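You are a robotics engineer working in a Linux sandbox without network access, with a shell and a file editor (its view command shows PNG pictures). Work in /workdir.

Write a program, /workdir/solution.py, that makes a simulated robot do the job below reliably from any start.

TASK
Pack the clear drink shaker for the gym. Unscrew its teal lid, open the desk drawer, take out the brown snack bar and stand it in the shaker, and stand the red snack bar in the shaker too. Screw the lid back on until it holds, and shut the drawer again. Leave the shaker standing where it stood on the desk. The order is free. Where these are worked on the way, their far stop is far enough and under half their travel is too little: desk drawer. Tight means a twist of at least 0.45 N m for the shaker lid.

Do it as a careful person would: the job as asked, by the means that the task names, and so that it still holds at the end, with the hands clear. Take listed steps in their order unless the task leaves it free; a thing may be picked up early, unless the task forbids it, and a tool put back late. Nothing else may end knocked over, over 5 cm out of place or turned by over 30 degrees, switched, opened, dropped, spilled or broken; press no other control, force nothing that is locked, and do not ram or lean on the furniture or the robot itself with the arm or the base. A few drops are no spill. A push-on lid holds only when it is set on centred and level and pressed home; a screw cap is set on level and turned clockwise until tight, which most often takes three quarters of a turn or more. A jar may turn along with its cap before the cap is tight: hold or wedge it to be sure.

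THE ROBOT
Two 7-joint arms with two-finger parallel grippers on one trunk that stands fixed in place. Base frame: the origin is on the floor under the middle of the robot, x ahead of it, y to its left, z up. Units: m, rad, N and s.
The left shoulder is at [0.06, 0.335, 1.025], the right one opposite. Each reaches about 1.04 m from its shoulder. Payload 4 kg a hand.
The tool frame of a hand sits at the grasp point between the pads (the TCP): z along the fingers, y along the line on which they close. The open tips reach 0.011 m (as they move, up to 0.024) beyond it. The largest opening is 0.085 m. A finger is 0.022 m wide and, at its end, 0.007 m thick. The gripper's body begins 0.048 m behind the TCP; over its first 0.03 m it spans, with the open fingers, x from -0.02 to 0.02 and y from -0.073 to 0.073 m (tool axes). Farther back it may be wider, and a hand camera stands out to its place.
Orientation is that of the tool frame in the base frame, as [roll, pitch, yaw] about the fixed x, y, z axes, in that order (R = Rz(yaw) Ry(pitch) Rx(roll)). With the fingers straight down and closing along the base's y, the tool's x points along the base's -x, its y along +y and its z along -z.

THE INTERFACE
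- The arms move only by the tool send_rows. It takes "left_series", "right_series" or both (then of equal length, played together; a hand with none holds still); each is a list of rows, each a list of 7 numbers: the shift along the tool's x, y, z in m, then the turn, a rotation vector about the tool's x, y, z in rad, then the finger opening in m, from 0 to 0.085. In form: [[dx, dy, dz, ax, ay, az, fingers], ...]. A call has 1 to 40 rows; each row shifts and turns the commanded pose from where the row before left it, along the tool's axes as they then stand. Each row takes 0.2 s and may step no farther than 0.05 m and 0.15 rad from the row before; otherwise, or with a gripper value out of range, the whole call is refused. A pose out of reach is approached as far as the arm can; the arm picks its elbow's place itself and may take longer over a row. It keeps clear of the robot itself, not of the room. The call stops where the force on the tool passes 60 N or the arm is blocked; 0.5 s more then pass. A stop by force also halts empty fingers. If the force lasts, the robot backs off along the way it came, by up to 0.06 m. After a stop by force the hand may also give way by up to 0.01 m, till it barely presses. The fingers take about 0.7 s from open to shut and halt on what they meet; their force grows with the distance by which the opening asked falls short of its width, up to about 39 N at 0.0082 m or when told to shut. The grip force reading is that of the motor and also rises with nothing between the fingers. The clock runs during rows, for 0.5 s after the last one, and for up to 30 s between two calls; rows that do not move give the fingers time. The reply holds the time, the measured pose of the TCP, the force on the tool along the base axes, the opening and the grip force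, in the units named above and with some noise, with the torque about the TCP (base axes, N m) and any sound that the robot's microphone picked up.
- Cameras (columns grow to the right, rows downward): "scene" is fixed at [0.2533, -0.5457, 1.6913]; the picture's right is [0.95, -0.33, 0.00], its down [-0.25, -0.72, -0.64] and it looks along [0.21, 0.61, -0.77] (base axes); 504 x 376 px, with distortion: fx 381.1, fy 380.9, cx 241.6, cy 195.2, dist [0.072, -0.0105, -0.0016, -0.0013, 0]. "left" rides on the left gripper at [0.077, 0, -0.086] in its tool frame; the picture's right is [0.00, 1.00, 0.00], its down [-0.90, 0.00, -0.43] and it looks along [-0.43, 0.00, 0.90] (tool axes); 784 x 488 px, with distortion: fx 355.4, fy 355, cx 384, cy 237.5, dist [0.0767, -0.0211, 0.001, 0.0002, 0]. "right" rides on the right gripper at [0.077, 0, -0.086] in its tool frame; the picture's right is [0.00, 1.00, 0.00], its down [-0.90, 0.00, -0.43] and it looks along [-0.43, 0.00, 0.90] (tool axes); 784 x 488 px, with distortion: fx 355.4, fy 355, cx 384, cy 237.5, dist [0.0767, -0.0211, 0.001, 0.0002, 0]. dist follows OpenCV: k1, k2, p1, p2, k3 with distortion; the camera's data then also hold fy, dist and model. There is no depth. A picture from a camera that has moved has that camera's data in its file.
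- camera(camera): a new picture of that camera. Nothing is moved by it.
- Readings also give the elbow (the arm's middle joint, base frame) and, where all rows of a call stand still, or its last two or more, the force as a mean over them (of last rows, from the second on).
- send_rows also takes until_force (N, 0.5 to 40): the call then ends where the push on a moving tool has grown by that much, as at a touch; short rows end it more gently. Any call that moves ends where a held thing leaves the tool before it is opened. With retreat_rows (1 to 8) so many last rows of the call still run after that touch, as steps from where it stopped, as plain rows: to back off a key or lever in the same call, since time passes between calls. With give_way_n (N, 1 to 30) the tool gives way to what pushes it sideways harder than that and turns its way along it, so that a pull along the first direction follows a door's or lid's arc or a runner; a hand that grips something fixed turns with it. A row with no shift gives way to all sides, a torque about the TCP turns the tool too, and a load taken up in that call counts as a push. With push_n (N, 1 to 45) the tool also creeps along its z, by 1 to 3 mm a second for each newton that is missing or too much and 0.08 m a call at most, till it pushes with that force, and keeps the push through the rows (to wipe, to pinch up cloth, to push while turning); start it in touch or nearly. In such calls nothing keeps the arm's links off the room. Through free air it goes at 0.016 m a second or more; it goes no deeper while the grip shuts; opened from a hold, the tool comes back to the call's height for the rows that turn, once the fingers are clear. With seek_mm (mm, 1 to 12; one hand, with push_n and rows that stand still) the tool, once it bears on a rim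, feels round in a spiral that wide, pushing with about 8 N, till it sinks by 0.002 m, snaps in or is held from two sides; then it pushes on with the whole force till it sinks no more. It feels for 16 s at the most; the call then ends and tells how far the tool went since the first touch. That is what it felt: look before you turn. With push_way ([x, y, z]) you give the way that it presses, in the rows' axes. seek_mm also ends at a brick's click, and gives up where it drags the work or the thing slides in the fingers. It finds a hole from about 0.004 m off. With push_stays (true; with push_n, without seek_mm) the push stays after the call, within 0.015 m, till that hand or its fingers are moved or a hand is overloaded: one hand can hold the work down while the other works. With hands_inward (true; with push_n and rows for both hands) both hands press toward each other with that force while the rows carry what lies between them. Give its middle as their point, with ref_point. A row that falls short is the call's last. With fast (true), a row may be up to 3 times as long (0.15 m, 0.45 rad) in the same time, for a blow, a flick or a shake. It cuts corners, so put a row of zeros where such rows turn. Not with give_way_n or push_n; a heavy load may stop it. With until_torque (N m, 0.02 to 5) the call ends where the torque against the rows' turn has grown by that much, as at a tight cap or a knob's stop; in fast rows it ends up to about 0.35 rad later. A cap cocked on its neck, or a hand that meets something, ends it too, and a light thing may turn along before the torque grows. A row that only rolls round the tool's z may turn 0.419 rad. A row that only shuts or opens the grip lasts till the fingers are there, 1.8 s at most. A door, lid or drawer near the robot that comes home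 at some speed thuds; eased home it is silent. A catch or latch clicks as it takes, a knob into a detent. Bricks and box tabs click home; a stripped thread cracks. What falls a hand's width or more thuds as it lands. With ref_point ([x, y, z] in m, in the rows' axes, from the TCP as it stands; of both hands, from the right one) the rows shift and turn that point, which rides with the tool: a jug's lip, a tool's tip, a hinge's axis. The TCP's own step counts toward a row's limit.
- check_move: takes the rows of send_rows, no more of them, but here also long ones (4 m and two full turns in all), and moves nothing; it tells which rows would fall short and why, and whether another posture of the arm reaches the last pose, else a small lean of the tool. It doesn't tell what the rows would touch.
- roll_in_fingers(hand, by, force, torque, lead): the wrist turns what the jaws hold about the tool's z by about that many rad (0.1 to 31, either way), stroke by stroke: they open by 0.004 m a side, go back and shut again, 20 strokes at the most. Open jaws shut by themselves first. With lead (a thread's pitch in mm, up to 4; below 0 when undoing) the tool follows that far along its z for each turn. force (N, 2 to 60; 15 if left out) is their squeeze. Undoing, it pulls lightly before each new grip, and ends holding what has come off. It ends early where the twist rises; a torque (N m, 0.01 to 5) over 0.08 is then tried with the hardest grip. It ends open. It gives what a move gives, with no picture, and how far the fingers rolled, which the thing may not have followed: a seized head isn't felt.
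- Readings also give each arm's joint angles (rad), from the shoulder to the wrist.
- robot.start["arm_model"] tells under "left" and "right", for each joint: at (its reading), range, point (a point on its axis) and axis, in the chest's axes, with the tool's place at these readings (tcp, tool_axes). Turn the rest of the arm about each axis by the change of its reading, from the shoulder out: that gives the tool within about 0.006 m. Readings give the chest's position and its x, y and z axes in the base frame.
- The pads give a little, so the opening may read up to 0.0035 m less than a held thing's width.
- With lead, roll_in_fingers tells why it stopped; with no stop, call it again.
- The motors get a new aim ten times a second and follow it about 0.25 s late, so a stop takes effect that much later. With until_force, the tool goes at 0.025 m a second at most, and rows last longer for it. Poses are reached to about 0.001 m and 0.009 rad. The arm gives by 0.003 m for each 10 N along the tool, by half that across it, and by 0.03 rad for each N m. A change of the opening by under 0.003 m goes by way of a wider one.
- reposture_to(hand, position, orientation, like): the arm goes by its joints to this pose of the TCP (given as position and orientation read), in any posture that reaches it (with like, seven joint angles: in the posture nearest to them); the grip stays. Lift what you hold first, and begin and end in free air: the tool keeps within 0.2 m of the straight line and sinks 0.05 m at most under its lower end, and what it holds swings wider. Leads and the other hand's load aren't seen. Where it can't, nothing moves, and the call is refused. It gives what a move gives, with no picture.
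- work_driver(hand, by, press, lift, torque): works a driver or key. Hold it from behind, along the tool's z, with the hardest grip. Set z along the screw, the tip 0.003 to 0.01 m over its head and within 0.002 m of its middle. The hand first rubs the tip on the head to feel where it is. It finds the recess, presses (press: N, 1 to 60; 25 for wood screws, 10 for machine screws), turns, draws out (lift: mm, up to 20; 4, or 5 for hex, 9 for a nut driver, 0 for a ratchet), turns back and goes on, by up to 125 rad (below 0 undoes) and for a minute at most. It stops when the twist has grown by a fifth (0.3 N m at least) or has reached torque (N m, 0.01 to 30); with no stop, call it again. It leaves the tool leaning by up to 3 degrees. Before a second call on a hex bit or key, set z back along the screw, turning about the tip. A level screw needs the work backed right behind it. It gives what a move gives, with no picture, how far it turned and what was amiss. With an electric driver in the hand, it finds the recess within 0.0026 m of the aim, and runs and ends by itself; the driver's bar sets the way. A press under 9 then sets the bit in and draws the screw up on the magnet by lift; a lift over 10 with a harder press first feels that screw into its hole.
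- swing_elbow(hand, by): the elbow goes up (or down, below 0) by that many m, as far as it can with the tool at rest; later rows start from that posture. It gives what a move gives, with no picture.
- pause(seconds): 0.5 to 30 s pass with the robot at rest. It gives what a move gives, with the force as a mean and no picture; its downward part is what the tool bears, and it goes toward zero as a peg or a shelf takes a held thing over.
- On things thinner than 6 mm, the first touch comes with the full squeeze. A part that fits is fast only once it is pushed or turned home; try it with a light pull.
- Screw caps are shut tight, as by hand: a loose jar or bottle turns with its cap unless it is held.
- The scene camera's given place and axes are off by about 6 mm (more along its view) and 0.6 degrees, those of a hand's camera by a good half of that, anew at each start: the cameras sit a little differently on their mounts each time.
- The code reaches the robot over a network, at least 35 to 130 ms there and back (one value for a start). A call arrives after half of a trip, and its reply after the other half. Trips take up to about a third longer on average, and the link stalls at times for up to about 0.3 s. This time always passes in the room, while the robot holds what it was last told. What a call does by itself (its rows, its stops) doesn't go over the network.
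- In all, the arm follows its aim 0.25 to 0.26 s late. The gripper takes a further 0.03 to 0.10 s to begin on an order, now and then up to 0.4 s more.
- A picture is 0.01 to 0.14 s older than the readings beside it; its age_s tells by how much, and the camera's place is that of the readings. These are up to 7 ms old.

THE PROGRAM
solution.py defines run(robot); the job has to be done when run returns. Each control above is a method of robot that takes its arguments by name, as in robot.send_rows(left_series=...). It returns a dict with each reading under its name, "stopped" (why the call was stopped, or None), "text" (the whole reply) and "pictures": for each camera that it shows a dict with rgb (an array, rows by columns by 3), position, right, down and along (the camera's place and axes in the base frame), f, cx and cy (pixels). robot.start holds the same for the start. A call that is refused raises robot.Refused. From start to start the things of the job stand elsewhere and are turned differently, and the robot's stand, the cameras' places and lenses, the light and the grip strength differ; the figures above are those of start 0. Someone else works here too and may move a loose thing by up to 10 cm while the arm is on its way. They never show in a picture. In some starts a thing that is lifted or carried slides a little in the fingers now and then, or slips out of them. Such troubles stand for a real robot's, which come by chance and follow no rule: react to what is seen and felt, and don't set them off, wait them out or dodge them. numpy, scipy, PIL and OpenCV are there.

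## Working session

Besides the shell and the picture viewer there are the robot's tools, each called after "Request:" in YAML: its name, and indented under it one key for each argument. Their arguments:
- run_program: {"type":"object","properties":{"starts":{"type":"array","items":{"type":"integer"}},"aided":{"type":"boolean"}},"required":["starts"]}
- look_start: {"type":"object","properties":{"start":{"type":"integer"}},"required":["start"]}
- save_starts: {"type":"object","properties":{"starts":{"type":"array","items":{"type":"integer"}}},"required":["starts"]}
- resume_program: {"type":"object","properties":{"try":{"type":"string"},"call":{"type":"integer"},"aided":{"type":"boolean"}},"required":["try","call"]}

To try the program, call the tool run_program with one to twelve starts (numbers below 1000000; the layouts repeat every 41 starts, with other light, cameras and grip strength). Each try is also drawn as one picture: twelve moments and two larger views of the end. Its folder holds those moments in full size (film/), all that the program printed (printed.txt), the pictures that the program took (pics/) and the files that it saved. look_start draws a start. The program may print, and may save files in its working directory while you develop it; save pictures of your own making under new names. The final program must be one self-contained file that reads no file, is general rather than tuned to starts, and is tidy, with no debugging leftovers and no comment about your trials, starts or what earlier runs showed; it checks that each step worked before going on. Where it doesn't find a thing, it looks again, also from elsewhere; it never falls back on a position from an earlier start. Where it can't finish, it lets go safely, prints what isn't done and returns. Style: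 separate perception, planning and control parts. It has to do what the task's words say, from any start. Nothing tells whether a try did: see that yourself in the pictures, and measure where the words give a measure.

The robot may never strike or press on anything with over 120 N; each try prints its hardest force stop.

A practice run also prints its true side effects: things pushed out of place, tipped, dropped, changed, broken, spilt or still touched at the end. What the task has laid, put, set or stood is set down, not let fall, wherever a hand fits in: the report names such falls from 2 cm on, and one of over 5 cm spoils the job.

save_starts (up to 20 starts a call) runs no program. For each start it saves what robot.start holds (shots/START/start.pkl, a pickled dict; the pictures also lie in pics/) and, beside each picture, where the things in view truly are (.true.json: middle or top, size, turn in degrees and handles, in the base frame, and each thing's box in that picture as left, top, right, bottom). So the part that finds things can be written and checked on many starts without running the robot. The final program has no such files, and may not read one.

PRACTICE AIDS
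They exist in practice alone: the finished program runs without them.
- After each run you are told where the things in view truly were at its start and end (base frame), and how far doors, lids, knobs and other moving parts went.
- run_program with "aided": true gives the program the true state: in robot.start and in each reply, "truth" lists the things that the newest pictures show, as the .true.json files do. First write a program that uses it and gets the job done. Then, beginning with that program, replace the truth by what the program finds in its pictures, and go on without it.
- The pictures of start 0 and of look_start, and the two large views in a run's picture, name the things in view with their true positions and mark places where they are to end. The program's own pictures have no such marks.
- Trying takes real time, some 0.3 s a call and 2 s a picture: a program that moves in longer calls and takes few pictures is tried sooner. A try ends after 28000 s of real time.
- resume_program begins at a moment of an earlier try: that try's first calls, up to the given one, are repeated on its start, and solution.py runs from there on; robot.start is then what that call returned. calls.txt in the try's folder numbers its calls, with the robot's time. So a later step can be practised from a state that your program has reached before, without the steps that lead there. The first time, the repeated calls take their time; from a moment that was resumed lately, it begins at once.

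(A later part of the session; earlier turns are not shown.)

```bash
cd /workdir; cat src/c_plan.py
```

```text
# ================================================================ planning

class Chain:
    """Kinematics of one arm, for many postures at once."""

    def __init__(self, model, chest):
        self.limits = np.array(model["range"])
        self.zero = np.array(model["at"])
        self.points = np.array(model["point"]) + chest
        self.axes = unit(model["axis"])
        self.cross = np.array([np.cross(np.eye(3), axis) for axis in self.axes])
        self.tool = pose(np.array(model["tcp"]) + chest, turn(turn_of(np.array(model["tool_axes"]).T)))
        tool, points, axes = (a[0] for a in self.frames(np.zeros((1, 7))))
        self.signs = np.sign(axes[np.arange(7), [2, 1, 2, 1, 2, 1, 2]])
        self.upright = tool[:3, :3]
        self.shoulder = np.array([*points[0, :2], points[1, 2]])
        self.upper, self.fore, self.hand = np.diff([*points[[1, 3, 5], 2], tool[2, 3]])

    def frames(self, q):
        """Tool frames, joint points and joint axes."""
        n = len(q)
        rot, shift = np.tile(np.eye(3), (n, 1, 1)), np.zeros((n, 3))
        points, axes = np.empty((n, 7, 3)), np.empty((n, 7, 3))
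        for i, k in enumerate(self.cross):
            points[:, i] = rot @ self.points[i] + shift
            axes[:, i] = rot @ self.axes[i]
            angle = (q[:, i] - self.zero[i])[:, None, None]
            rot = rot @ (np.eye(3) + np.sin(angle) * k + (1 - np.cos(angle)) * (k @ k))
            shift = points[:, i] - rot @ self.points[i]
        tool = np.tile(np.eye(4), (n, 1, 1))
        tool[:, :3, :3], tool[:, :3, 3] = rot, shift
        return tool @ self.tool, points, axes

    def track(self, goals, q, rounds=3):
        """The nearest postures that reach the goals, and which of them do."""
        for i in range(rounds + 1):
            tool, points, axes = self.frames(q)
            twist = np.cross(tool[:, :3, :3], goals[:, :3, :3], axis=1).sum(2) / 2
            error = np.hstack([goals[:, :3, 3] - tool[:, :3, 3], 0.3 * twist])
            if i == rounds:
                return q, np.linalg.norm(error, axis=1) < 0.002
            rows = np.concatenate([np.cross(axes, tool[:, None, :3, 3] - points), 0.3 * axes], axis=2)
            normal = np.swapaxes(rows, 1, 2) @ rows + 1e-4 * np.eye(6)
            step = (rows @ np.linalg.solve(normal, error[..., None]))[..., 0]
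            step /= np.maximum(1.0, np.abs(step).max(1, keepdims=True) / 0.3)
            q = np.clip(q + step, self.limits[:, 0], self.limits[:, 1])

    def postures(self, goals, swivels=(0.0, 0.5, -0.5, 1.0, -1.0)):
        """Postures with the elbow on the upper side for each goal, and the goal's index for each posture."""
        line = goals[:, :3, 3] - self.hand * goals[:, :3, 2] - self.shoulder
        span = np.linalg.norm(line, axis=1)
        index = np.flatnonzero((span < self.upper + self.fore - 0.004) & (span > 0.25))
        if not len(index):
            return np.empty((0, 7)), index
        swivel = np.tile(swivels, len(index))[:, None]
        index = np.repeat(index, len(swivels))
        line, span = line[index], span[index, None]
        along = line / span
        side = unit(np.cross(UP, along) + 1e-9)
        out = np.cos(swivel) * np.cross(along, side) + np.sin(swivel) * side
        part = (span ** 2 + self.upper ** 2 - self.fore ** 2) / (2 * span)
        elbow = part * along + np.sqrt(self.upper ** 2 - part ** 2) * out
        a, b = unit(elbow), unit(line - elbow)
        hinge = unit(np.cross(a, b))
        inner = np.stack([np.cross(hinge, a), hinge, a], axis=2)
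        outer = np.stack([np.cross(hinge, b), hinge, b], axis=1) @ goals[index, :3, :3] @ self.upright.T
        bend = np.arccos((a * b).sum(1))
        q = np.vstack([np.column_stack([self._zyz(inner, s), bend, self._zyz(outer, t)])
                       for s in (1, -1) for t in (1, -1)]) * self.signs
        index = np.tile(index, 4)
        keep = (self.slack(q) > 0.05).all(1)
        q, reached = self.track(goals[index[keep]], q[keep], 4)
        return q[reached], index[keep][reached]

    @staticmethod
    def _zyz(m, sign):
        return np.column_stack([np.arctan2(sign * m[:, 1, 2], sign * m[:, 0, 2]),
                                sign * np.arccos(np.clip(m[:, 2, 2], -1, 1)),
                                np.arctan2(sign * m[:, 2, 1], -sign * m[:, 2, 0])])

    def slack(self, q):
        return np.minimum(q - self.limits[:, 0], self.limits[:, 1] - q)

    def strain(self, q):
        """Grows near the joints' ends and near a straight elbow or wrist."""
        near_end = np.clip(1 - self.slack(q) / [0.6, 0.4, 0.6, 0.5, 0.6, 0.4, 0.6], 0, None)
        return 3 * (near_end ** 2).sum(1) + 0.6 * np.clip(1 - np.abs(q[:, 5]) / 0.35, 0, None)


# Balls (x, y, z, radius) that cover the hand, in the tool frame.
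HAND_BALLS = np.array([
    [0, 0.016, -0.07, 0.026], [0, -0.016, -0.07, 0.026], [0, 0.048, -0.065, 0.026], [0, -0.048, -0.065, 0.026],
    [0, 0, -0.115, 0.042], [0, 0, -0.16, 0.046], [0, 0, -0.21, 0.046], [0, 0, -0.26, 0.046], [0, 0, -0.31, 0.055],
    [0.083, 0, -0.102, 0.028], [0.062, 0.022, -0.17, 0.034], [0.062, -0.022, -0.17, 0.034], [-0.05, 0, -0.11, 0.022]])


def finger_balls(opening):
    return np.array([[0, side * (opening / 2 + out), z, radius] for side in (1, -1)
                     for out, z, radius in ((0.003, 0.004, 0.010), (0.012, -0.028, 0.016))])


def shaker_balls():
    return np.array([[0, 0, z, SHAKER_RADIUS] for z in (0.035, 0.068, 0.102, 0.135)])


def lid_balls():
    return np.column_stack([ring(0.027, LID_HEIGHT / 2, 6), np.full(6, 0.012)])


def bar_balls():
    corners = [[x, y, 0, 0.01] for x in (-0.056, 0.056) for y in (-0.01, 0.01)]
    return np.array([[x, 0, 0, 0.015] for x in np.linspace(-0.036, 0.036, 4)] + corners)


def placed(frame, balls):
    return np.column_stack([carry(frame, balls[:, :3]), balls[:, 3]])


def arm_balls(chain, q, extra):
    """Centres (postures by balls by 3) and radii of the balls that cover an arm with its fingers and load."""
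    tool, points, _ = chain.frames(q)
    own = np.vstack([HAND_BALLS, extra])
    centres = [np.einsum("nij,kj->nki", tool[:, :3, :3], own[:, :3]) + tool[:, None, :3, 3]]
    for first, second, shares in ((1, 3, (0.42, 0.56, 0.7, 0.85, 1.0)), (3, 5, (0.2, 0.4, 0.6, 0.8))):
        centres.append(np.stack([points[:, first] + s * (points[:, second] - points[:, first]) for s in shares], 1))
    return np.concatenate(centres, 1), np.concatenate([own[:, 3], np.full(9, 0.052)])


def box_distance(points, low, high):
    beyond = np.maximum(np.subtract(low, points), np.subtract(points, high))
    return np.linalg.norm(np.maximum(beyond, 0), axis=-1) + np.minimum(beyond.max(-1), 0)


def post_distance(points, middle, radius, bottom, top):
    radial = np.linalg.norm(points[..., :2] - middle, axis=-1)
    return box_distance(np.stack([radial, points[..., 2]], -1), (-9, bottom), (radius, top))


class Room:
    """What the arms keep clear of: the robot's stand, the desk with all on it, and the drawer."""

    def __init__(self):
        self.desk = None
        self.pulled = 0.0
        self.things = {}
        self.decoys = []
        self.clutter = np.empty((0, 3))
        self.surveyed = False

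    def distance(self, points, ignore=()):
        found = [box_distance(points, *PLATE),
                 post_distance(points, (-0.05, 0), 0.04, 0, 2.0), post_distance(points, (0, 0), 0.1, 0, 0.7),
                 *(post_distance(points, (0.06, side), 0.055, 0.7, 1.07) for side in (0.33, -0.33)),
                 points[..., 0] + 0.22, 0.92 - np.abs(points[..., 1])]
        if self.desk is None:
            found.append(points[..., 2] - 1.0)
        else:
            p = carry(inverse(self.desk), points)
            front = DRAWER_FRONT - (0.0 if "drawer" in ignore else self.pulled)
            outer, top = DRAWER_HALF + DRAWER_WALL, DESK_TOP if self.surveyed else DESK_TOP + LID_TOP
            case = np.minimum(box_distance(p, (DRAWER_FRONT, -0.6, 0), (0.45, 0.5, 0.75)),
                              box_distance(p, (front, -outer, 0.62), (0, outer, DRAWER_RIM)))
            hollow = box_distance(p, (front + DRAWER_WALL, -DRAWER_HALF, DRAWER_FLOOR), (0.1, DRAWER_HALF, 2))
            found += [np.maximum(case, -hollow),
                      box_distance(p, (DESK_EDGE - 0.004, -0.73, DESK_LIP[1]), (0.45, 0.62, top)),
                      box_distance(p, (DESK_LIP[0], -0.73, DESK_LIP[1]), (0.45, 0.62, 0.745)),
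                      box_distance(p, (0.21, -0.34, 0.75), (0.45, 0.05, 0.81)), 0.40 - p[..., 0],
                      post_distance(p, LAMP, 0.13, 0.75, 1.2), post_distance(p, LAMP, 0.24, 1.17, 1.55)]
        for name, balls in self.things.items():
            if name not in ignore:
                found.append(ball_distance(points, balls))
        return np.min(found, axis=0)

    def crowding(self, points):
        """From 0 to 1: how near the nearest of some points comes to the small things in the drawer."""
        apart = np.linalg.norm(np.reshape(points, (-1, 1, 3)) - self.clutter, axis=2).min(initial=1.0)
        return max(0.0, 1 - apart / 0.018)


def ball_distance(points, balls):
    square = (points ** 2).sum(-1)[..., None] + (balls[:, :3] ** 2).sum(-1) - 2 * points @ balls[:, :3].T
    return (np.sqrt(np.maximum(square, 0)) - balls[:, 3]).min(-1)


# Joint moves keep the fingers from pointing up by more than this.
FINGER_RISE = 0.04


class Planner:
    """Finds postures and paths for one arm in the room."""

    def __init__(self, chain, room):
        self.chain, self.room = chain, room
        self.random = np.random.default_rng(0)

    def clearance(self, q, extra, other=None, ignore=()):
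        centres, radii = arm_balls(self.chain, q, extra)
        distance = self.room.distance(centres, ignore)
        if other is not None:
            distance = np.minimum(distance, ball_distance(centres, other))
        return (distance - radii).min(1)

    def follow(self, routes, q, extra, other=None, ignore=(), margin=0.004):
        """Cost (infinite where it fails) and end posture of following straight legs through each route's poses."""
        q, worst = q.copy(), np.zeros(len(q))
        alive = np.arange(len(q))
        for leg in range(max(1, routes.shape[1] - 1)):
            a, b = routes[:, leg], routes[:, min(leg + 1, routes.shape[1] - 1)]
            if not len(alive):
                break
            length = np.linalg.norm((b - a)[alive, :3, 3], axis=1).max()
            angle = np.linalg.norm(turn_of(np.swapaxes(a[alive, :3, :3], 1, 2) @ b[alive, :3, :3]), axis=1).max()
            count = int(np.ceil(max(length / 0.035, angle / 0.2)))
            for share in np.linspace(0, 1, count + 1)[min(leg, 1):]:
                if not len(alive):
                    break
                q[alive], reached = self.chain.track(blend(a[alive], b[alive], share), q[alive])
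                free = self.clearance(q[alive], extra, other, ignore)
                cost = self.chain.strain(q[alive]) + 1.5 * np.clip(1 - free / 0.04, 0, None) ** 2
                worst[alive] = np.maximum(worst[alive], cost)
                alive = alive[reached & (free > margin) & (self.chain.slack(q[alive]) > 0.08).all(1)]
        cost = np.full(len(q), np.inf)
        cost[alive] = worst[alive]
        return cost, q

    def rank(self, routes, prices, near, extra, other=None, ignore=(), margin=0.004):
        """For each route the cost, first posture and last posture of the best way to follow it."""
        routes = np.asarray(routes)
        q, index = self.chain.postures(routes[:, 0])
        q, index = (values[routes[index, 0, 2, 2] < FINGER_RISE] for values in (q, index))
        best = np.full(len(routes), np.inf)
        first, last = np.zeros((len(routes), 7)), np.zeros((len(routes), 7))
        if len(q):
            cost, end = self.follow(routes[index], q, extra, other, ignore, margin)
            _, points, _ = self.chain.frames(q)
            cost += np.asarray(prices)[index] + 0.05 * np.abs(q - near).sum(1) + 1.5 * (1.45 - points[:, 3, 2])
            for k in np.argsort(-cost):
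                best[index[k]], first[index[k]], last[index[k]] = cost[k], q[k], end[k]
        return best, first, last

    def step_up(self, tool, q, extra):
        """Of the poses a small shift and turn away from a hemmed-in one, that which gains most height and room."""
        goals = nudged(tool, lattice((0.01, 0.01, 0.01, 0.08, 0.08, 0.08), 1))
        q, reached = self.chain.track(goals, np.tile(q, (len(goals), 1)))
        free = self.clearance(q, extra)
        gain = goals[:, 2, 3] - 0.06 * np.clip(1 - free / 0.025, 0, None) ** 2 - 0.02 * self.chain.strain(q)
        return goals[np.where(reached & (free >= min(0.004, free[0])), gain, -np.inf).argmax()]

    def transit(self, start, goal, extra, other, ignore=()):
        """Postures to pass through, by joint moves, from start to goal; None where no clear way is found."""
        ends = np.array([start, goal])
        end_tools = self.chain.frames(ends)[0]
        end_tips = end_tools[:, :3, 3]
        end_room = self.clearance(ends, extra, other, ignore)

        def clear(a, b):
            """Which joint moves keep their distance; near the two ends less distance will do."""
            share = np.linspace(0, 1, 2 + int(np.abs(b - a).max() / 0.07))[1:, None]
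            q = (a[:, None] * (1 - share) + b[:, None] * share).reshape(-1, 7)
            tools = self.chain.frames(q)[0]
            tips = tools[:, :3, 3]
            away = np.linalg.norm(tips[:, None] - end_tips, axis=2)
            wanted = np.minimum(0.04, (end_room - 0.003 + 0.15 * away).min(1))
            good = self.clearance(q, extra, other, ignore) > wanted
            good &= tips[:, 2] > min(end_tips[:, 2].min(), 0.9) - 0.02
            good &= tools[:, 2, 2] < max(FINGER_RISE, end_tools[:, 2, 2].max() + 0.01)
            return good.reshape(len(a), -1).all(1)

        def nearest(nodes, q):
            return np.linalg.norm(q[:, None] - nodes, axis=2).argmin(1)

        if clear(ends[:1], ends[1:])[0]:
            return [goal]
        trees = [[[start]], [[goal]]]
        for attempt in range(50):
            grown, far = trees[attempt % 2], trees[1 - attempt % 2]
            nodes, far_nodes = (np.array([way[-1] for way in tree]) for tree in (grown, far))
            wish = start + self.random.random((40, 1)) * (goal - start)
            wish += (0.35 + 0.02 * attempt) * self.random.standard_normal((40, 7))
            wish = np.clip(wish, self.chain.limits[:, 0] + 0.15, self.chain.limits[:, 1] - 0.15)
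            parent = nearest(nodes, wish)
            step = wish - nodes[parent]
            new = nodes[parent] + unit(step) * self.random.uniform(0.2, 0.8, (40, 1))
            good = clear(nodes[parent], new) & (self.chain.slack(new) > 0.1).all(1)
            if not good.any():
                continue
            ways = [grown[p] + [q] for p, q in zip(parent[good], new[good])]
            grown += ways
            partner = nearest(far_nodes, new[good])
            linked = clear(new[good], far_nodes[partner])
            joined = [way + far[p][::-1] for way, p, ok in zip(ways, partner, linked) if ok]
            if joined:
                way = np.array(min(joined, key=lambda w: np.linalg.norm(np.diff(w, axis=0), axis=1).sum()))
                way, kept = way[::-1] if attempt % 2 else way, []
                while len(way) > 1:
                    direct = clear(np.tile(way[0], (len(way) - 1, 1)), way[1:])
                    way = way[1 + np.flatnonzero(direct).max(initial=0):]
                    kept.append(way[0])
                return kept
        return None


def tip_reach(opening):
    """How far the fingertips stand beyond the TCP."""
    return 0.024 - 0.013 * (opening / WIDE) ** 2.2


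def tip_corners(opening):
    """The outer corners of the fingertips, in the tool frame."""
    return box((-0.011, 0.011), (-opening / 2 - 0.007, opening / 2 + 0.007), (tip_reach(opening),))


def drawer_reach(desk):
    """How far the drawer can come out before its front meets the robot's plate."""
    outer = DRAWER_HALF + DRAWER_WALL
    for pulled in np.arange(0.0, DRAWER_TRAVEL + 0.001, 0.002):
        front = [(DRAWER_FRONT - pulled, y, 0.72) for y in np.linspace(-outer, outer, 80)]
        front += [HANDLE + (-pulled - 0.006, y, 0.04) for y in (-0.055, 0.055)]
        if box_distance(carry(desk, front), *PLATE).min() < 0.002:
            return pulled
    return DRAWER_TRAVEL


def handle_routes(desk, pulled, goal):
    """Ways to take the drawer by its handle and slide it, with their prices."""
    routes, prices = [], []
    for tilt, lean, roll in itertools.product(deg([52, 60, 70, 80]), deg([0, 15, -15, 30, -30]), deg([90, -90])):
        grip = desk @ pose(HANDLE - [pulled, 0, 0], aim(0, tilt, roll)) @ spin(y=lean) @ pose([0, 0, -0.015])
        end = shifted(grip, (pulled - goal) * desk[:3, 0])
        routes.append([shifted(grip, -0.05 * desk[:3, 0]), grip, end, backed(end, 0.025)])
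        prices.append(abs(lean) + abs(tilt - deg(70)))
    return routes, prices


def panel_routes(desk, pulled, goal):
    """Ways to take the drawer by the top of its front panel and slide it, with their prices."""
    routes, prices = [], []
    for side, lean, roll in itertools.product((-0.22, -0.1, 0.05, 0.2), deg([0, 25, -25, 45, -45]), deg([90, -90])):
        place = [DRAWER_FRONT + DRAWER_WALL / 2 - pulled, side, DRAWER_RIM]
        grip = desk @ pose(place, aim(0, 0, roll)) @ spin(y=lean)
        end = shifted(grip, (pulled - goal) * desk[:3, 0])
        routes.append([shifted(grip, 0.06 * UP), grip, end, shifted(end, 0.06 * UP)])
        prices.append(abs(lean))
    return routes, prices


def viewpoints(target, azimuths, slopes, distances):
    """Tool poses from which the hand's camera looks down at a point."""
    camera = inverse(pose(CAMERA_PLACE) @ spin(y=CAMERA_PITCH))
    return [[backed(pose(target, aim(azimuth, np.pi / 2 - slope, roll)), distance) @ camera]
            for azimuth, slope, distance, roll in itertools.product(azimuths, slopes, distances, (0, np.pi))]


def over_desk(desk, point, border=0.05):
    """How far a point lies short of a line that runs a little inside the desk's front edge."""
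    return max(0.0, DESK_EDGE + border - carry(inverse(desk), point)[0])


def meeting_places(desk, shaker):
    """Places to pass a thing from hand to hand, with prices: best over the desk, and away from the shaker."""
    def price(place):
        apart = np.linalg.norm(place[:2] - shaker[:2, 3])
        return 12 * over_desk(desk, place, 0.11) + 12 * max(0.0, 0.28 - apart) + abs(place[1])

    places = [min(box((x,), np.arange(-0.3, 0.31, 0.1), (0.94,)), key=price) for x in (0.6, 0.72, 0.8, 0.88)]
    return [(place, price(place)) for place in places]


def shaker_grip(shaker, azimuth):
    return pose(shaker[:3, 3] + SHAKER_WAIST * UP, aim(azimuth, deg(87))) @ pose([0, 0, -0.001])


def work_poses(side, tips):
    """Tool poses at which the hand on one side can hold the shaker for the other, its mouth tipped toward that one."""
    return [pose([x, y, 0.90], aim(-side * azimuth, deg(87))) @ spin(z=side * tip)
            for x, y, azimuth, tip in itertools.product((0.5, 0.58, 0.66, 0.74), (-0.14, 0, 0.14, 0.28),
                                                        deg([15, 40, 65]), tips)]


def lid_grip(lid, azimuth, tilt=0.0, roll=0.0):
    """A grip across the lid, whose frame is at the middle of its lower edge."""
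    axes = aim(azimuth, tilt, roll)
    height = 0.005 + tip_reach(2 * LID_RADIUS) * np.cos(tilt) + 0.011 * np.sin(tilt)
    return lid @ pose([0, 0, height] - 0.004 * np.sin(tilt) * level(azimuth), axes)


def bar_grip(bar, surface, opening, tilt, along, roll, skew, lean):
    """A grip across the width of a lying bar, whose x points to the end that stays free.

    A hand that leans to one side, as it must beside a wall, also keeps to that side as far as its opening allows.
    """
    axes = turn(lean * bar[:3, 0]) @ aim(heading(bar[:3, 0]) + skew, tilt, roll)
    place = carry(bar, [along, -0.008 * np.sign(lean), 0]) - 0.014 * axes[:, 2]
    place[2] = surface + 0.003 - (np.vstack([tip_corners(opening), tip_corners(BAR_WIDTH)]) @ axes[2]).min()
    return pose(place, axes)


def bar_grips(room, bar, surface, opening, skews, leans, blocked):
    """Grips across a lying bar: for each the bar's frame, the tool's pose and a price, higher near blocked grips."""
    grips = []
    tips = box((-0.011, 0.011), (-opening / 2 - 0.004, -0.022, 0.022, opening / 2 + 0.004), (tip_reach(opening),))
    for end, tilt, along, roll, skew, lean in itertools.product(
            (0, np.pi), deg([0, 15, 30, 42, 52, 60, 67]), (-0.012, -0.024, -0.034), (0, np.pi), deg(skews), deg(leans)):
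        grip = bar_grip(bar @ spin(z=end), surface, opening, tilt, along, roll, skew, lean)
        price = 0.4 * abs(tilt) + 10 * abs(along + 0.026) + 3 * abs(skew) + 8 * abs(lean)
        price += 0.6 * sum(np.less(gap(grip, other), (0.025, 0.5)).sum() for other in blocked)
        grips.append((bar @ spin(z=end), grip, price + 5 * room.crowding(carry(grip, tips))))
    return grips


def fingertip_at(point, axes):
    """The tool pose at which the lowest edge of the shut fingertips is at a point."""
    return pose(point - tip_reach(0) * axes[:, 2] + 0.011 * np.sign(axes[2, 0].round(3)) * axes[:, 0], axes)


def drag_shifts(room, name, bar):
    """Shifts that bring a lying bar toward the desk's front or the drawer's open middle, the best first."""
    place = carry(inverse(room.desk), bar[:3, 3])
    goal = ((DRAWER_FRONT - room.pulled + DESK_LIP[0]) / 2, -0.1) if place[2] < DRAWER_RIM else (DESK_EDGE + 0.1, 0.0)
    onward = np.sign(goal[0] - place[0]) * room.desk[:3, 0]
    outline = carry(bar, box(np.linspace(-0.06, 0.06, 9), (-0.015, 0.015), (0,)))

    def distance(shift):
        return np.linalg.norm((goal - (place + shift @ room.desk[:3, :3])[:2]) * (1, 0.5))

    def prospect(shift):
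        """How far the shifted bar is from the goal, and how crowded its further way."""
        return distance(shift) + 0.04 * room.crowding([outline + shift + length * onward for length in (0.01, 0.03)])

    options = []
    ways = ((0, 0.085), (25, 0.07), (-25, 0.07), (60, 0.055), (-60, 0.055), (90, 0.055))
    for half, (angle, longest), share in itertools.product((0, np.pi), ways, (0.3, 0.5, 1.0)):
        shift = share * longest * level(heading(bar[:3, 0]) + half + deg(angle))
        swept = np.array([outline + part * shift for part in (0.4, 0.8, 1.15)])
        gain = max(measure(0 * shift) - measure(shift) for measure in (distance, prospect))
        if gain > 0.003 and room.distance(swept[-1], (name,)).min() > 0.004:
            options.append((prospect(shift) + 0.08 * room.crowding(swept), shift))
    return [shift for _, shift in sorted(options, key=lambda option: option[0])]


def drag_routes(desk, bar, shift):
    """Ways to set the shut fingertips on a bar and draw it along, with their prices.

    They bear on the bar's far shoulder, since a bar drawn sideways by its middle rolls. A flat hand steepens as it
    comes out from under the desk, to clear the drawer's front.
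    """
    routes, prices = [], []
    for along, slant, tilt, roll in itertools.product(
            (-0.038, 0.0, 0.038), deg([0, 25, -25, 50, -50]), deg([3, 25, 45, 55, 62, 66, 69, 72]), (0, np.pi)):
        point = carry(bar, [along, -0.014 * unit(shift) @ bar[:3, 1], 0]) + BAR_THICK / 2 * UP
        azimuth, steeper = heading(desk[:3, 0]) + slant, 2.5 * (tilt > deg(60)) * max(0.0, -shift @ desk[:3, 0])
        touch = fingertip_at(point, aim(azimuth, tilt, roll))
        end = fingertip_at(point + shift, aim(azimuth, tilt - steeper, roll))
        above, after = shifted(touch, 0.004 * UP), shifted(end, 0.004 * UP)
        routes.append([shifted(backed(above, 0.1), 0.008 * UP), above, end, after, backed(after, 0.05)])
        prices.append(0.3 * abs(tilt - 0.6) + 0.3 * abs(slant) + 20 * abs(along - 0.025 * unit(shift) @ bar[:3, 0]))
    return routes, prices


def level_frames(held, shoulder, spot, pitch, flips):
    """Frames for a held thing at a spot, pitched and flipped, with the fingers pointing about away from a shoulder."""
    frames = []
    for flip, slant in itertools.product(flips, deg([0, 40, -40])):
        lying = spin(y=pitch) @ spin(x=flip)
        yaw = heading(spot - shoulder) - heading((lying @ inverse(held))[:3, 2]) + slant
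        frames.append(pose(spot) @ spin(z=yaw) @ lying)
    return frames


def fin_grip(overlap):
    """In a bar's frame: the tool pointing at its free end, closing on its thickness, the tips so far over it."""
    return pose([BAR_LENGTH / 2 + tip_reach(0) - overlap, 0, 0], np.array([[0, 0, -1], [1, 0, 0], [0, -1, 0]]))


def slide_in(shaker, height, flip):
    """Tool poses that bring a bar held by its fin into the tipped shaker, its foot so high over the axis."""
    axis = shaker[:3, 2]
    upper = unit(UP - axis[2] * axis)
    reach = BAR_LENGTH - BAR_FIN + tip_reach(0)
    route = []
    for depth, foot, hand in ((-0.025, height, height), (0.06, height, height), (reach + 0.011, height - 0.006, 0.0)):
        tip = carry(shaker, [0, 0, SHAKER_RIM - depth]) + foot * upper
        z = unit(-reach * axis + (foot - hand) * upper)
        x = unit(np.cross(flip * upper, z))
        route.append(pose(tip - reach * z, np.column_stack([x, np.cross(z, x), z])))
    return route
```

```bash
cd /workdir; cat src/d_ctrl.py; sed -n 1,330p src/e_job.py
```

```text
# ================================================================ control

class Slipped(Trouble):
    """What a hand held has left it."""

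    def __init__(self, thing, hand, frame):
        super().__init__(f"the {thing} left the {hand} hand")
        self.thing, self.frame = thing, frame


class Declined(Trouble):
    """The robot has refused a call."""


class Arm:
    """One arm: its readings, what it holds, and the robot calls that move it."""

    def __init__(self, robot, hand, readings, room):
        self.robot, self.hand, self.readings, self.room = robot, hand, readings, room
        self.side = 1 if hand == "left" else -1
        self.chain = Chain(robot.start["arm_model"][hand], np.array(robot.start["chest position"]))
        self.planner = Planner(self.chain, room)
        self.eye = Eye()
        self.other = None
        self.opening = WIDE
        self.command = self.tool
        self.thing, self.held, self.load, self.least = None, None, np.empty((0, 4)), 0.0

    def read(self, name):
        return np.array(self.readings[f"{self.hand}_{name}"], float)

    @property
    def tool(self):
        return pose(self.read("position"), Rotation.from_euler("xyz", self.read("orientation")).as_matrix())

    @property
    def joints(self):
        return self.read("joint angles")

    @property
    def width(self):
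        return float(self.read("width"))

    def extra(self):
        return np.vstack([finger_balls(self.width), self.load])

    def balls(self, posture=None, bare=False):
        """The balls that cover the arm; bare leaves out the fingers and what they hold."""
        q = self.joints if posture is None else posture
        centres, radii = arm_balls(self.chain, q[None], np.empty((0, 4)) if bare else self.extra())
        return np.column_stack([centres[0], radii])

    def hold(self, thing, frame, balls):
        """Note that the fingers hold a thing, which is at this frame."""
        self.thing, self.held = thing, inverse(self.tool) @ frame
        self.load, self.least = placed(self.held, balls), max(0.5 * self.width, self.width - 0.02)
        self.room.things.pop(thing, None)

    def forget(self):
        self.thing, self.held, self.load, self.least = None, None, np.empty((0, 4)), 0.0

    def call(self, name, **arguments):
        try:
            reply = getattr(self.robot, name)(**arguments)
        except self.robot.Refused as refusal:
            raise Declined(f"{name} was refused: {refusal}") from refusal
        self.readings.update(reply)
        for arm in (self, self.other):
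            if arm.width < arm.least:
                slipped, self.command = Slipped(arm.thing, arm.hand, arm.tool @ arm.held), self.tool
                arm.forget()
                raise slipped
        return reply

    def send(self, rows, **options):
        for i in range(0, len(rows), 40):
            reply = self.call("send_rows", **{f"{self.hand}_series": rows[i:i + 40]}, **options)
            if reply["stopped"]:
                break
        return reply

    def rows(self, route, step, angle):
        rows, here = [], self.command
        for goal in route:
            length, swing = gap(here, goal)
            count = max(1, int(np.ceil(max(length / step, swing / angle))))
            marks = [blend(here, goal, share) for share in np.linspace(0, 1, count + 1)]
            for a, b in zip(marks, marks[1:]):
                move = inverse(a) @ b
                rows.append([float(x) for x in (*move[:3, 3], *turn_of(move[:3, :3]), self.opening)])
            here = goal
        return rows

    def feel(self, *route, step=0.006, angle=0.1, **options):
        """Straight legs through the poses; tells whether something stopped the hand on the way."""
        stopped = bool(self.send(self.rows(route, step, angle), **options)["stopped"])
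        length, swing = gap(self.tool, route[-1])
        astray = stopped or "push_n" in options or length > 0.012 or swing > 0.06
        self.command = self.tool if astray else route[-1]
        return stopped

    def glide(self, *route, step=0.02, angle=0.1):
        """Straight legs through the poses, in free air."""
        self.feel(*route, step=step, angle=angle)
        length, swing = gap(self.tool, route[-1])
        if length > 0.015 or swing > 0.08:
            raise Trouble(f"the {self.hand} hand fell short of its goal")

    def wrench(self, **options):
        """Stand still, or press as the options say, and tell the force and the torque on the tool."""
        self.send([[0.0] * 6 + [self.opening]] * 4, **options)
        if options:
            self.command = self.tool
        return np.array([self.read("force"), self.read("wrist_torque")])

    def fingers(self, opening):
        """Set the opening of the empty hand, and tell the width reached."""
        if self.thing is not None:
            raise Trouble(f"the {self.hand} hand still holds the {self.thing}")
        self.opening = float(opening)
        self.send([[0.0] * 6 + [self.opening]] * 2)
        return self.width

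    def spread(self, opening=WIDE):
        if self.opening != opening:
            self.fingers(opening)

    def release(self, opening=WIDE):
        self.forget()
        self.fingers(opening)

    def can_follow(self, *route, ignore=(), margin=0.002, berth=0.0):
        """Whether straight legs are clear; a berth is kept from the other arm with its fingers and its load."""
        cost, _ = self.planner.follow(np.array([[self.tool, *route]]), self.joints[None], self.extra(),
                                      self.other.balls(bare=not berth) + [0, 0, 0, berth], ignore, margin)
        return bool(np.isfinite(cost[0]))

    def travel(self, posture):
        """Go to a posture by joint moves on a clear way."""
        if np.abs(posture - self.joints).max() < 0.03:
            return
        way = self.planner.transit(self.joints, posture, self.extra(), self.other.balls())
        if way is None:
            raise Trouble(f"no clear way for the {self.hand} arm")
        for goal in way:
            start = self.joints
            count = int(np.ceil(np.abs(goal - start).max() / (0.9 if self.thing is None else 0.6)))
            for share in np.linspace(0, 1, count + 1)[1:]:
                self.reposture(start + share * (goal - start))

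    def reposture(self, posture, halvings=3):
        """One joint move; where the robot refuses it, two of half the length."""
        tool = self.chain.frames(posture[None])[0][0]
        try:
            reply = self.call("reposture_to", hand=self.hand, position=tool[:3, 3].tolist(), like=posture.tolist(),
                              orientation=Rotation.from_matrix(tool[:3, :3]).as_euler("xyz").tolist())
        except Declined:
            if not halvings:
                raise
            self.reposture((self.joints + posture) / 2, halvings - 1)
            return self.reposture(posture, halvings - 1)
        astray = reply["stopped"] or gap(self.tool, tool)[0] > 0.02
        self.command = self.tool if astray else tool
        if astray:
            raise Trouble(f"the {self.hand} arm was stopped on its way")

    def picture(self, camera=None):
        return self.call("camera", camera=camera or self.hand)["pictures"][camera or self.hand]

    def view(self):
        return self.eye.view(self.picture(), self.tool, self.width)


# ================================================================ the job

BARS = ("red bar", "brown bar")
HANDLE_RANGE = 0.13
STROKE = 2.6
FIRM_TWIST, FULL_TWIST = 0.65, 1.05
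TIP = deg(58)
# The kinds of grip on a lying bar, the surest first: opening, skews, leans and the clearance asked.
BAR_GRIPS = ((0.058, (0,), (0,), 0.003), (0.08, (18, -18, 34, -34), (0,), 0.003), (0.058, (0,), (13, -13), -0.002))


def best_route(arms, routes, prices, opening=None, ignore=(), margin=0.004):
    """The arm, the route's number and the first posture of the cheapest route that can be followed, or None."""
    options = []
    for arm in arms:
        extra = arm.extra() if opening is None else finger_balls(opening)
        cost, first, _ = arm.planner.rank(routes, prices, arm.joints, extra, arm.other.balls(), ignore, margin)
        options.append((cost.min(), arm, int(cost.argmin()), first[cost.argmin()]))
    cost, *choice = min(options, key=lambda option: option[0])
    return choice if np.isfinite(cost) else None


def lifted(grip):
    """The poses by which a hand lifts the shaker off the desk, drawing it back a little to spare its reach."""
    return shifted(grip, 0.015 * UP), shifted(backed(grip, 0.025), 0.04 * UP)


def best_meeting(holder, costs, postures, routes, prices, extra):
    """Of the holder's postures the best one at which the other arm can follow one of the routes that belong to it.

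    Gives the posture's number, that route and the other arm's first posture.
    """
    worker = holder.other
    usable = np.flatnonzero(np.isfinite(costs))
    usable = usable[np.argsort(costs[usable])][:320 // len(prices)]
    if len(usable):
        routes = np.array([routes(k) for k in usable])
        alone = worker.planner.rank(routes.reshape(-1, *routes.shape[2:]), np.tile(prices, len(usable)),
                                    worker.joints, extra)[0]
        total = costs[usable] + alone.reshape(len(usable), -1).min(1)
        for k in np.argsort(total)[:np.isfinite(total).sum()]:
            other = holder.balls(postures[usable[k]], bare=True)
            cost, first, _ = worker.planner.rank(routes[k], prices, worker.joints, extra, other, margin=0.0)
            if np.isfinite(cost.min()):
                return usable[k], routes[k, cost.argmin()], first[cost.argmin()]
    raise Trouble("the hands find no place to meet")


class Job:
    """The steps of the job, and what is known of the things between them."""

    def __init__(self, robot):
        self.room, readings = Room(), dict(robot.start)
        self.arms = [Arm(robot, hand, readings, self.room) for hand in HANDS]
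        self.arms[0].other, self.arms[1].other = self.arms[::-1]
        for arm in self.arms:
            arm.eye.calibrate(robot.start["pictures"][arm.hand], arm.tool)
        self.shaker = None
        self.home = None
        self.taken = None
        self.lane = ()
        self.tipper = None
        self.capped = True
        self.wound = np.inf
        self.lid = None
        self.lid_fell = False
        self.bars = {}
        self.packed = []

    # ---------------------------------------------------------------- looking

    @staticmethod
    def view(arm):
        """What an arm's camera sees past the robot and its load."""
        view = arm.view()
        view.hide_balls(np.vstack([arm.other.balls(), placed(arm.tool, arm.load)]))
        return view

    def scene_view(self):
        view = View(self.arms[0].picture("scene"))
        view.hide_balls(np.vstack([arm.balls() for arm in self.arms]))
        return view

    def overview(self):
        self.park(*self.arms)
        free = [arm for arm in self.arms if arm.thing is None]
        for arm in free:
            arm.spread()
        return [self.view(arm) for arm in free]

    def view_from(self, target, slopes, distances):
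        """A view of a point from the free hand that gets there best, or None."""
        free = [arm for arm in self.arms if arm.thing is None]
        turns = deg([0, 20, -20, 45, -45])
        routes = viewpoints(target, heading(self.room.desk[:3, 0]) + turns, deg(slopes), distances)
        prices = np.repeat(np.abs(turns), len(routes) // len(turns))
        choice = free and best_route(free, routes, prices, WIDE, margin=0.03)
        if not choice:
            return None
        arm, _, posture = choice
        self.park(arm.other)
        arm.travel(posture)
        arm.spread()
        return self.view(arm)

    def desk_views(self, near=None):
        """Lists of views of the desk's top, each taken when asked for: from afar first, then from nearer."""
        yield self.overview()
        spots = list(carry(self.room.desk, [(0.02, side, DESK_TOP) for side in (-0.05, 0.22, -0.32)]))
        for spot in spots if near is None else [near[:3, 3], *spots]:
            view = self.view_from(spot, (45, 60), (0.36, 0.46))
            yield [view] if view else []
        self.park(*self.arms)
        yield [self.scene_view()]

    def drawer_views(self):
        """Lists of views into the drawer, each taken when asked for: from above, under the desk, behind the front."""
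        sides, front = (-0.13, 0.13), DRAWER_FRONT + 0.07 - self.room.pulled
        for side, (depth, slopes) in [*itertools.product(sides, ((-0.26, (55, 65)), (-0.15, (28, 34)))),
                                      *itertools.product(sides, ((front, (95, 85)),))]:
            view = self.view_from(carry(self.room.desk, [depth, side, DRAWER_FLOOR]), slopes, (0.33, 0.4))
            yield [view] if view else []

    def search_desk(self, name, find, near=None):
        for views in filter(None, self.desk_views(near)):
            found = find(views)
            if found is not None:
                return found
        raise Trouble(f"the {name} is not to be seen")

    def note_shaker(self, frame):
        self.shaker, self.room.things["shaker"] = frame, placed(frame, shaker_balls())

    def note_lid(self, frame):
        self.lid, self.room.things["lid"] = frame, placed(frame, lid_balls())

    def note_bar(self, name, frame, views=()):
        self.bars[name], self.room.things[name] = frame, placed(frame, bar_balls())
        if views and frame[2, 3] < DRAWER_RIM:
            self.room.clutter = find_clutter(views, self.room, frame)

    def locate_shaker(self):
        self.note_shaker(self.search_desk(
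            "shaker", lambda views: find_shaker(views, self.room.desk, self.capped, self.shaker), self.shaker))
        self.room.surveyed = True

    def locate_lid(self):
        """Look for the lid on the desk; where it is not there, see whether it sits on the shaker."""
        def find(views):
            for view in views:
                view.hide_balls(self.room.things["shaker"] * [1, 1, 1, 1.3])
            return find_lid(views, self.room.desk)

        try:
            self.note_lid(self.search_desk("lid", find, self.lid))
        except Trouble:
            self.lid = None
            self.room.things.pop("lid", None)
            self.capped = find_shaker(self.overview(), self.room.desk, True, self.shaker) is not None
            raise

    def locate_bar(self, name):
        """Look for a bar where it is expected and then elsewhere; far from there a doubtful sight counts last."""
        last = self.bars.get(name)
        in_drawer = name == "brown bar" if last is None else last[2, 3] < DRAWER_RIM
        places = [(self.desk_views(None if in_drawer else last), DESK_TOP, None if in_drawer else last)]
        if self.room.pulled > 0.1:
            places.insert(0 if in_drawer else 1, (self.drawer_views(), DRAWER_FLOOR, None))
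        seen = []
        for sights, surface, near in places:
            seen.append(([], surface))
            for views in sights:
                seen[-1][0].extend(views)
                found = None if near is None else find_bar(views, self.room, name, surface, near, lenient=True)
                found = find_bar(views, self.room, name, surface) if found is None else found
                if found is not None:
                    return self.note_bar(name, found, views)
        for views, surface in seen:
            found = find_bar(views, self.room, name, surface, lenient=True)
            if found is not None:
                return self.note_bar(name, found, views)
        self.room.decoys.clear()
        raise Trouble(f"the {name} is not to be seen")

    def note_fall(self, thing, frame):
        """Expect a thing that has left a hand right below where it was."""
        in_drawer = carry(inverse(self.room.desk), frame[:3, 3])[0] < DESK_EDGE
        if thing == "shaker":
            self.note_shaker(pose([*frame[:2, 3], DESK_TOP]))
        elif thing == "lid":
            self.note_lid(pose([*frame[:2, 3], DESK_TOP]))
            self.capped, self.lid_fell = False, True
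        else:
            self.note_bar(thing, pose([*frame[:2, 3], (DRAWER_FLOOR if in_drawer else DESK_TOP) + BAR_THICK / 2]))

    def survey(self):
        """Find the desk and the things that stand on it."""
        views = self.overview()
        self.room.desk = find_desk(views)
        for azimuth in deg([0, 70]):
            if self.room.desk is None:
                self.park(*self.arms, azimuth=azimuth)
                views += [self.scene_view(), *map(self.view, self.arms)]
                self.room.desk = find_desk(views)
        if self.room.desk is None:
            raise Trouble("the desk is not to be seen")
        self.locate_shaker()
        self.locate_bar("red bar")

    @staticmethod
    def watch_shaker(holder):
        """See how the shaker now sits in the hand that holds it; tells whether it was seen, and whether capped."""
        seen, capped = shaker_in_fingers(holder.view(), holder.tool @ holder.held, held=True)
        if seen is not None:
            pads = carry(inverse(seen), holder.tool[:3, 3])[2] * UP
            offset = carry(inverse(holder.tool), carry(seen, pads))
            holder.hold("shaker", shifted(seen, -offset[1] * holder.tool[:3, 1]), shaker_balls())
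        return seen is not None, capped

    def close_in(self, arm, thing, route, find, ignore=()):
        """Follow a route to its last pose but one, shifting it with the thing till two looks in a row agree.

        Gives the thing's frame and the shift; the shift is None where the thing calls for a new plan.
        """
        shift, seen = np.eye(4), thing
        for look in range(len(route) + 3):
            stop = route[min(look, len(route) - 2)]
            arm.glide(shift @ stop)
            before, seen = seen, find([self.view(arm)], seen)
            if seen is None:
                return None, None
            shift = seen @ inverse(thing)
            length, swing = gap(thing, seen)
            if length > 0.03 or swing > 0.25 or not arm.can_follow(
                    shift @ stop, shift @ route[-1], ignore=ignore, margin=-0.004):
                return seen, None
            length, swing = gap(before, seen)
            if look >= max(1, len(route) - 2) and length < 0.005 and swing < 0.06:
                break
        arm.glide(shift @ route[-2])
        return seen, shift

    # ---------------------------------------------------------------- arms

    @staticmethod
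    def park(*arms, azimuth=deg(35)):
        """Bring arms out of each other's way, to where their cameras overlook the desk; a bar is held flat."""
        for arm in arms:
            if arm.thing in BARS:
                poses = [pose([0.55, 0.48 * arm.side, 1.15], aim(-arm.side * deg(15), tilt, roll))
                         for tilt, roll in itertools.product(deg([80, 55, 20]), deg([90, -90]))]
            else:
                poses = [pose([0.42, 0.48 * arm.side, 1.18], aim(-arm.side * azimuth, tilt, np.pi))
                         for tilt in deg([32, 38])]
            if not any(np.less(gap(arm.tool, place), (0.02, 0.05)).all() for place in poses):
                choice = best_route([arm], np.array(poses)[:, None], 0.1 * np.arange(len(poses)))
                if choice is None:
                    raise Trouble(f"the {arm.hand} arm cannot be parked")
                arm.travel(choice[2])

    def stand_by(self, arm, working):
        """Leave the other arm its lane between a working posture and the shaker's place.

        A load waits low over the desk or the drawer, if it can.
        """
        if arm.thing is not None:
            spots = box((-0.04, 0.05), np.arange(-0.42, 0.45, 0.1), (DESK_TOP + 0.14,))
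            if self.room.pulled > 0.2:
                spots = np.vstack([spots, box((-0.27,), (-0.21, 0.21), (DESK_TOP + 0.14,))])
            pitch, flips = (0.0, (0.0,)) if arm.thing == "lid" else (-0.2, (0.0, np.pi))
            frames = np.vstack([level_frames(arm.held, arm.chain.shoulder, spot, pitch, flips)
                                for spot in carry(self.room.desk, spots)])
            prices = [8 * over_desk(self.room.desk, frame[:3, 3]) for frame in frames]
            postures = [arm.other.joints, *self.lane, *np.linspace(working, self.lane[-1], 4, endpoint=False)]
            crowd = np.vstack([arm.other.balls(q) for q in postures]) + [0, 0, 0, 0.04]
            cost, first, _ = arm.planner.rank((frames @ inverse(arm.held))[:, None], prices, arm.joints, arm.extra(),
                                              crowd, margin=0.02)
            LOG["stand"] = cost.min()
            if np.isfinite(cost.min()):
                return arm.travel(first[cost.argmin()])
        self.park(arm)

    @staticmethod
    def withdraw(arm, *legs, margin=0.002):
        """Leave by the first of some shifts that is clear; tells whether there was one."""
        for shift in legs:
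            if arm.can_follow(shifted(arm.command, shift), margin=margin):
                arm.glide(shifted(arm.command, shift))
                return True
        return False

    # ---------------------------------------------------------------- drawer

    def slide_drawer(self, goal, by_handle, to_stop=False):
        """One haul of the drawer; to_stop goes on gently till it meets its stop, and eases off the robot's plate."""
        desk, inward = self.room.desk, self.room.desk[:3, 0]
        routes, prices = (handle_routes if by_handle else panel_routes)(desk, self.room.pulled, goal)
        opening = 0.034 if by_handle else 0.066
        self.park(*self.arms)
        pulled, self.room.pulled = self.room.pulled, 0.0
        choice = best_route(self.arms, routes, prices, opening, margin=-0.006)
        self.room.pulled = pulled
        if choice is None:
            raise Trouble("no hand reaches the drawer")
        arm, number, posture = choice
        before, grip = routes[number][:2]
        arm.fingers(opening)
        arm.travel(posture)
        arm.glide(before)
        if by_handle and arm.feel(shifted(grip, 0.035 * inward), until_force=5):
            self.note_drawer_front(arm)
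            arm.glide(shifted(arm.tool, -0.006 * inward))
        elif not by_handle:
            arm.feel(grip, until_force=8)
        low, high = (0.008, 0.018) if by_handle else (0.02, 0.032)
        if not low < arm.fingers(0) < high:
            arm.fingers(opening)
            arm.glide(before)
            raise Trouble("the fingers missed the drawer")
        if not by_handle:
            self.room.pulled = DRAWER_FRONT + DRAWER_WALL / 2 - carry(inverse(desk), carry(arm.tool, [0, 0, 0.012]))[0]
        start, way, length = arm.tool, np.sign(pulled - goal) * inward, abs(self.room.pulled - goal)
        arm.feel(shifted(arm.command, max(0.0, length - 0.03 * to_stop) * way), step=0.012)
        stopped = to_stop and arm.feel(shifted(arm.command, 0.055 * way), step=0.0014, until_force=12)
        self.room.pulled -= (arm.tool[:3, 3] - start[:3, 3]) @ inward
        kept, arm.command = arm.width > low, arm.tool
        if stopped and 0 < goal < DRAWER_TRAVEL:
            arm.glide(shifted(arm.command, 0.003 * inward))
```

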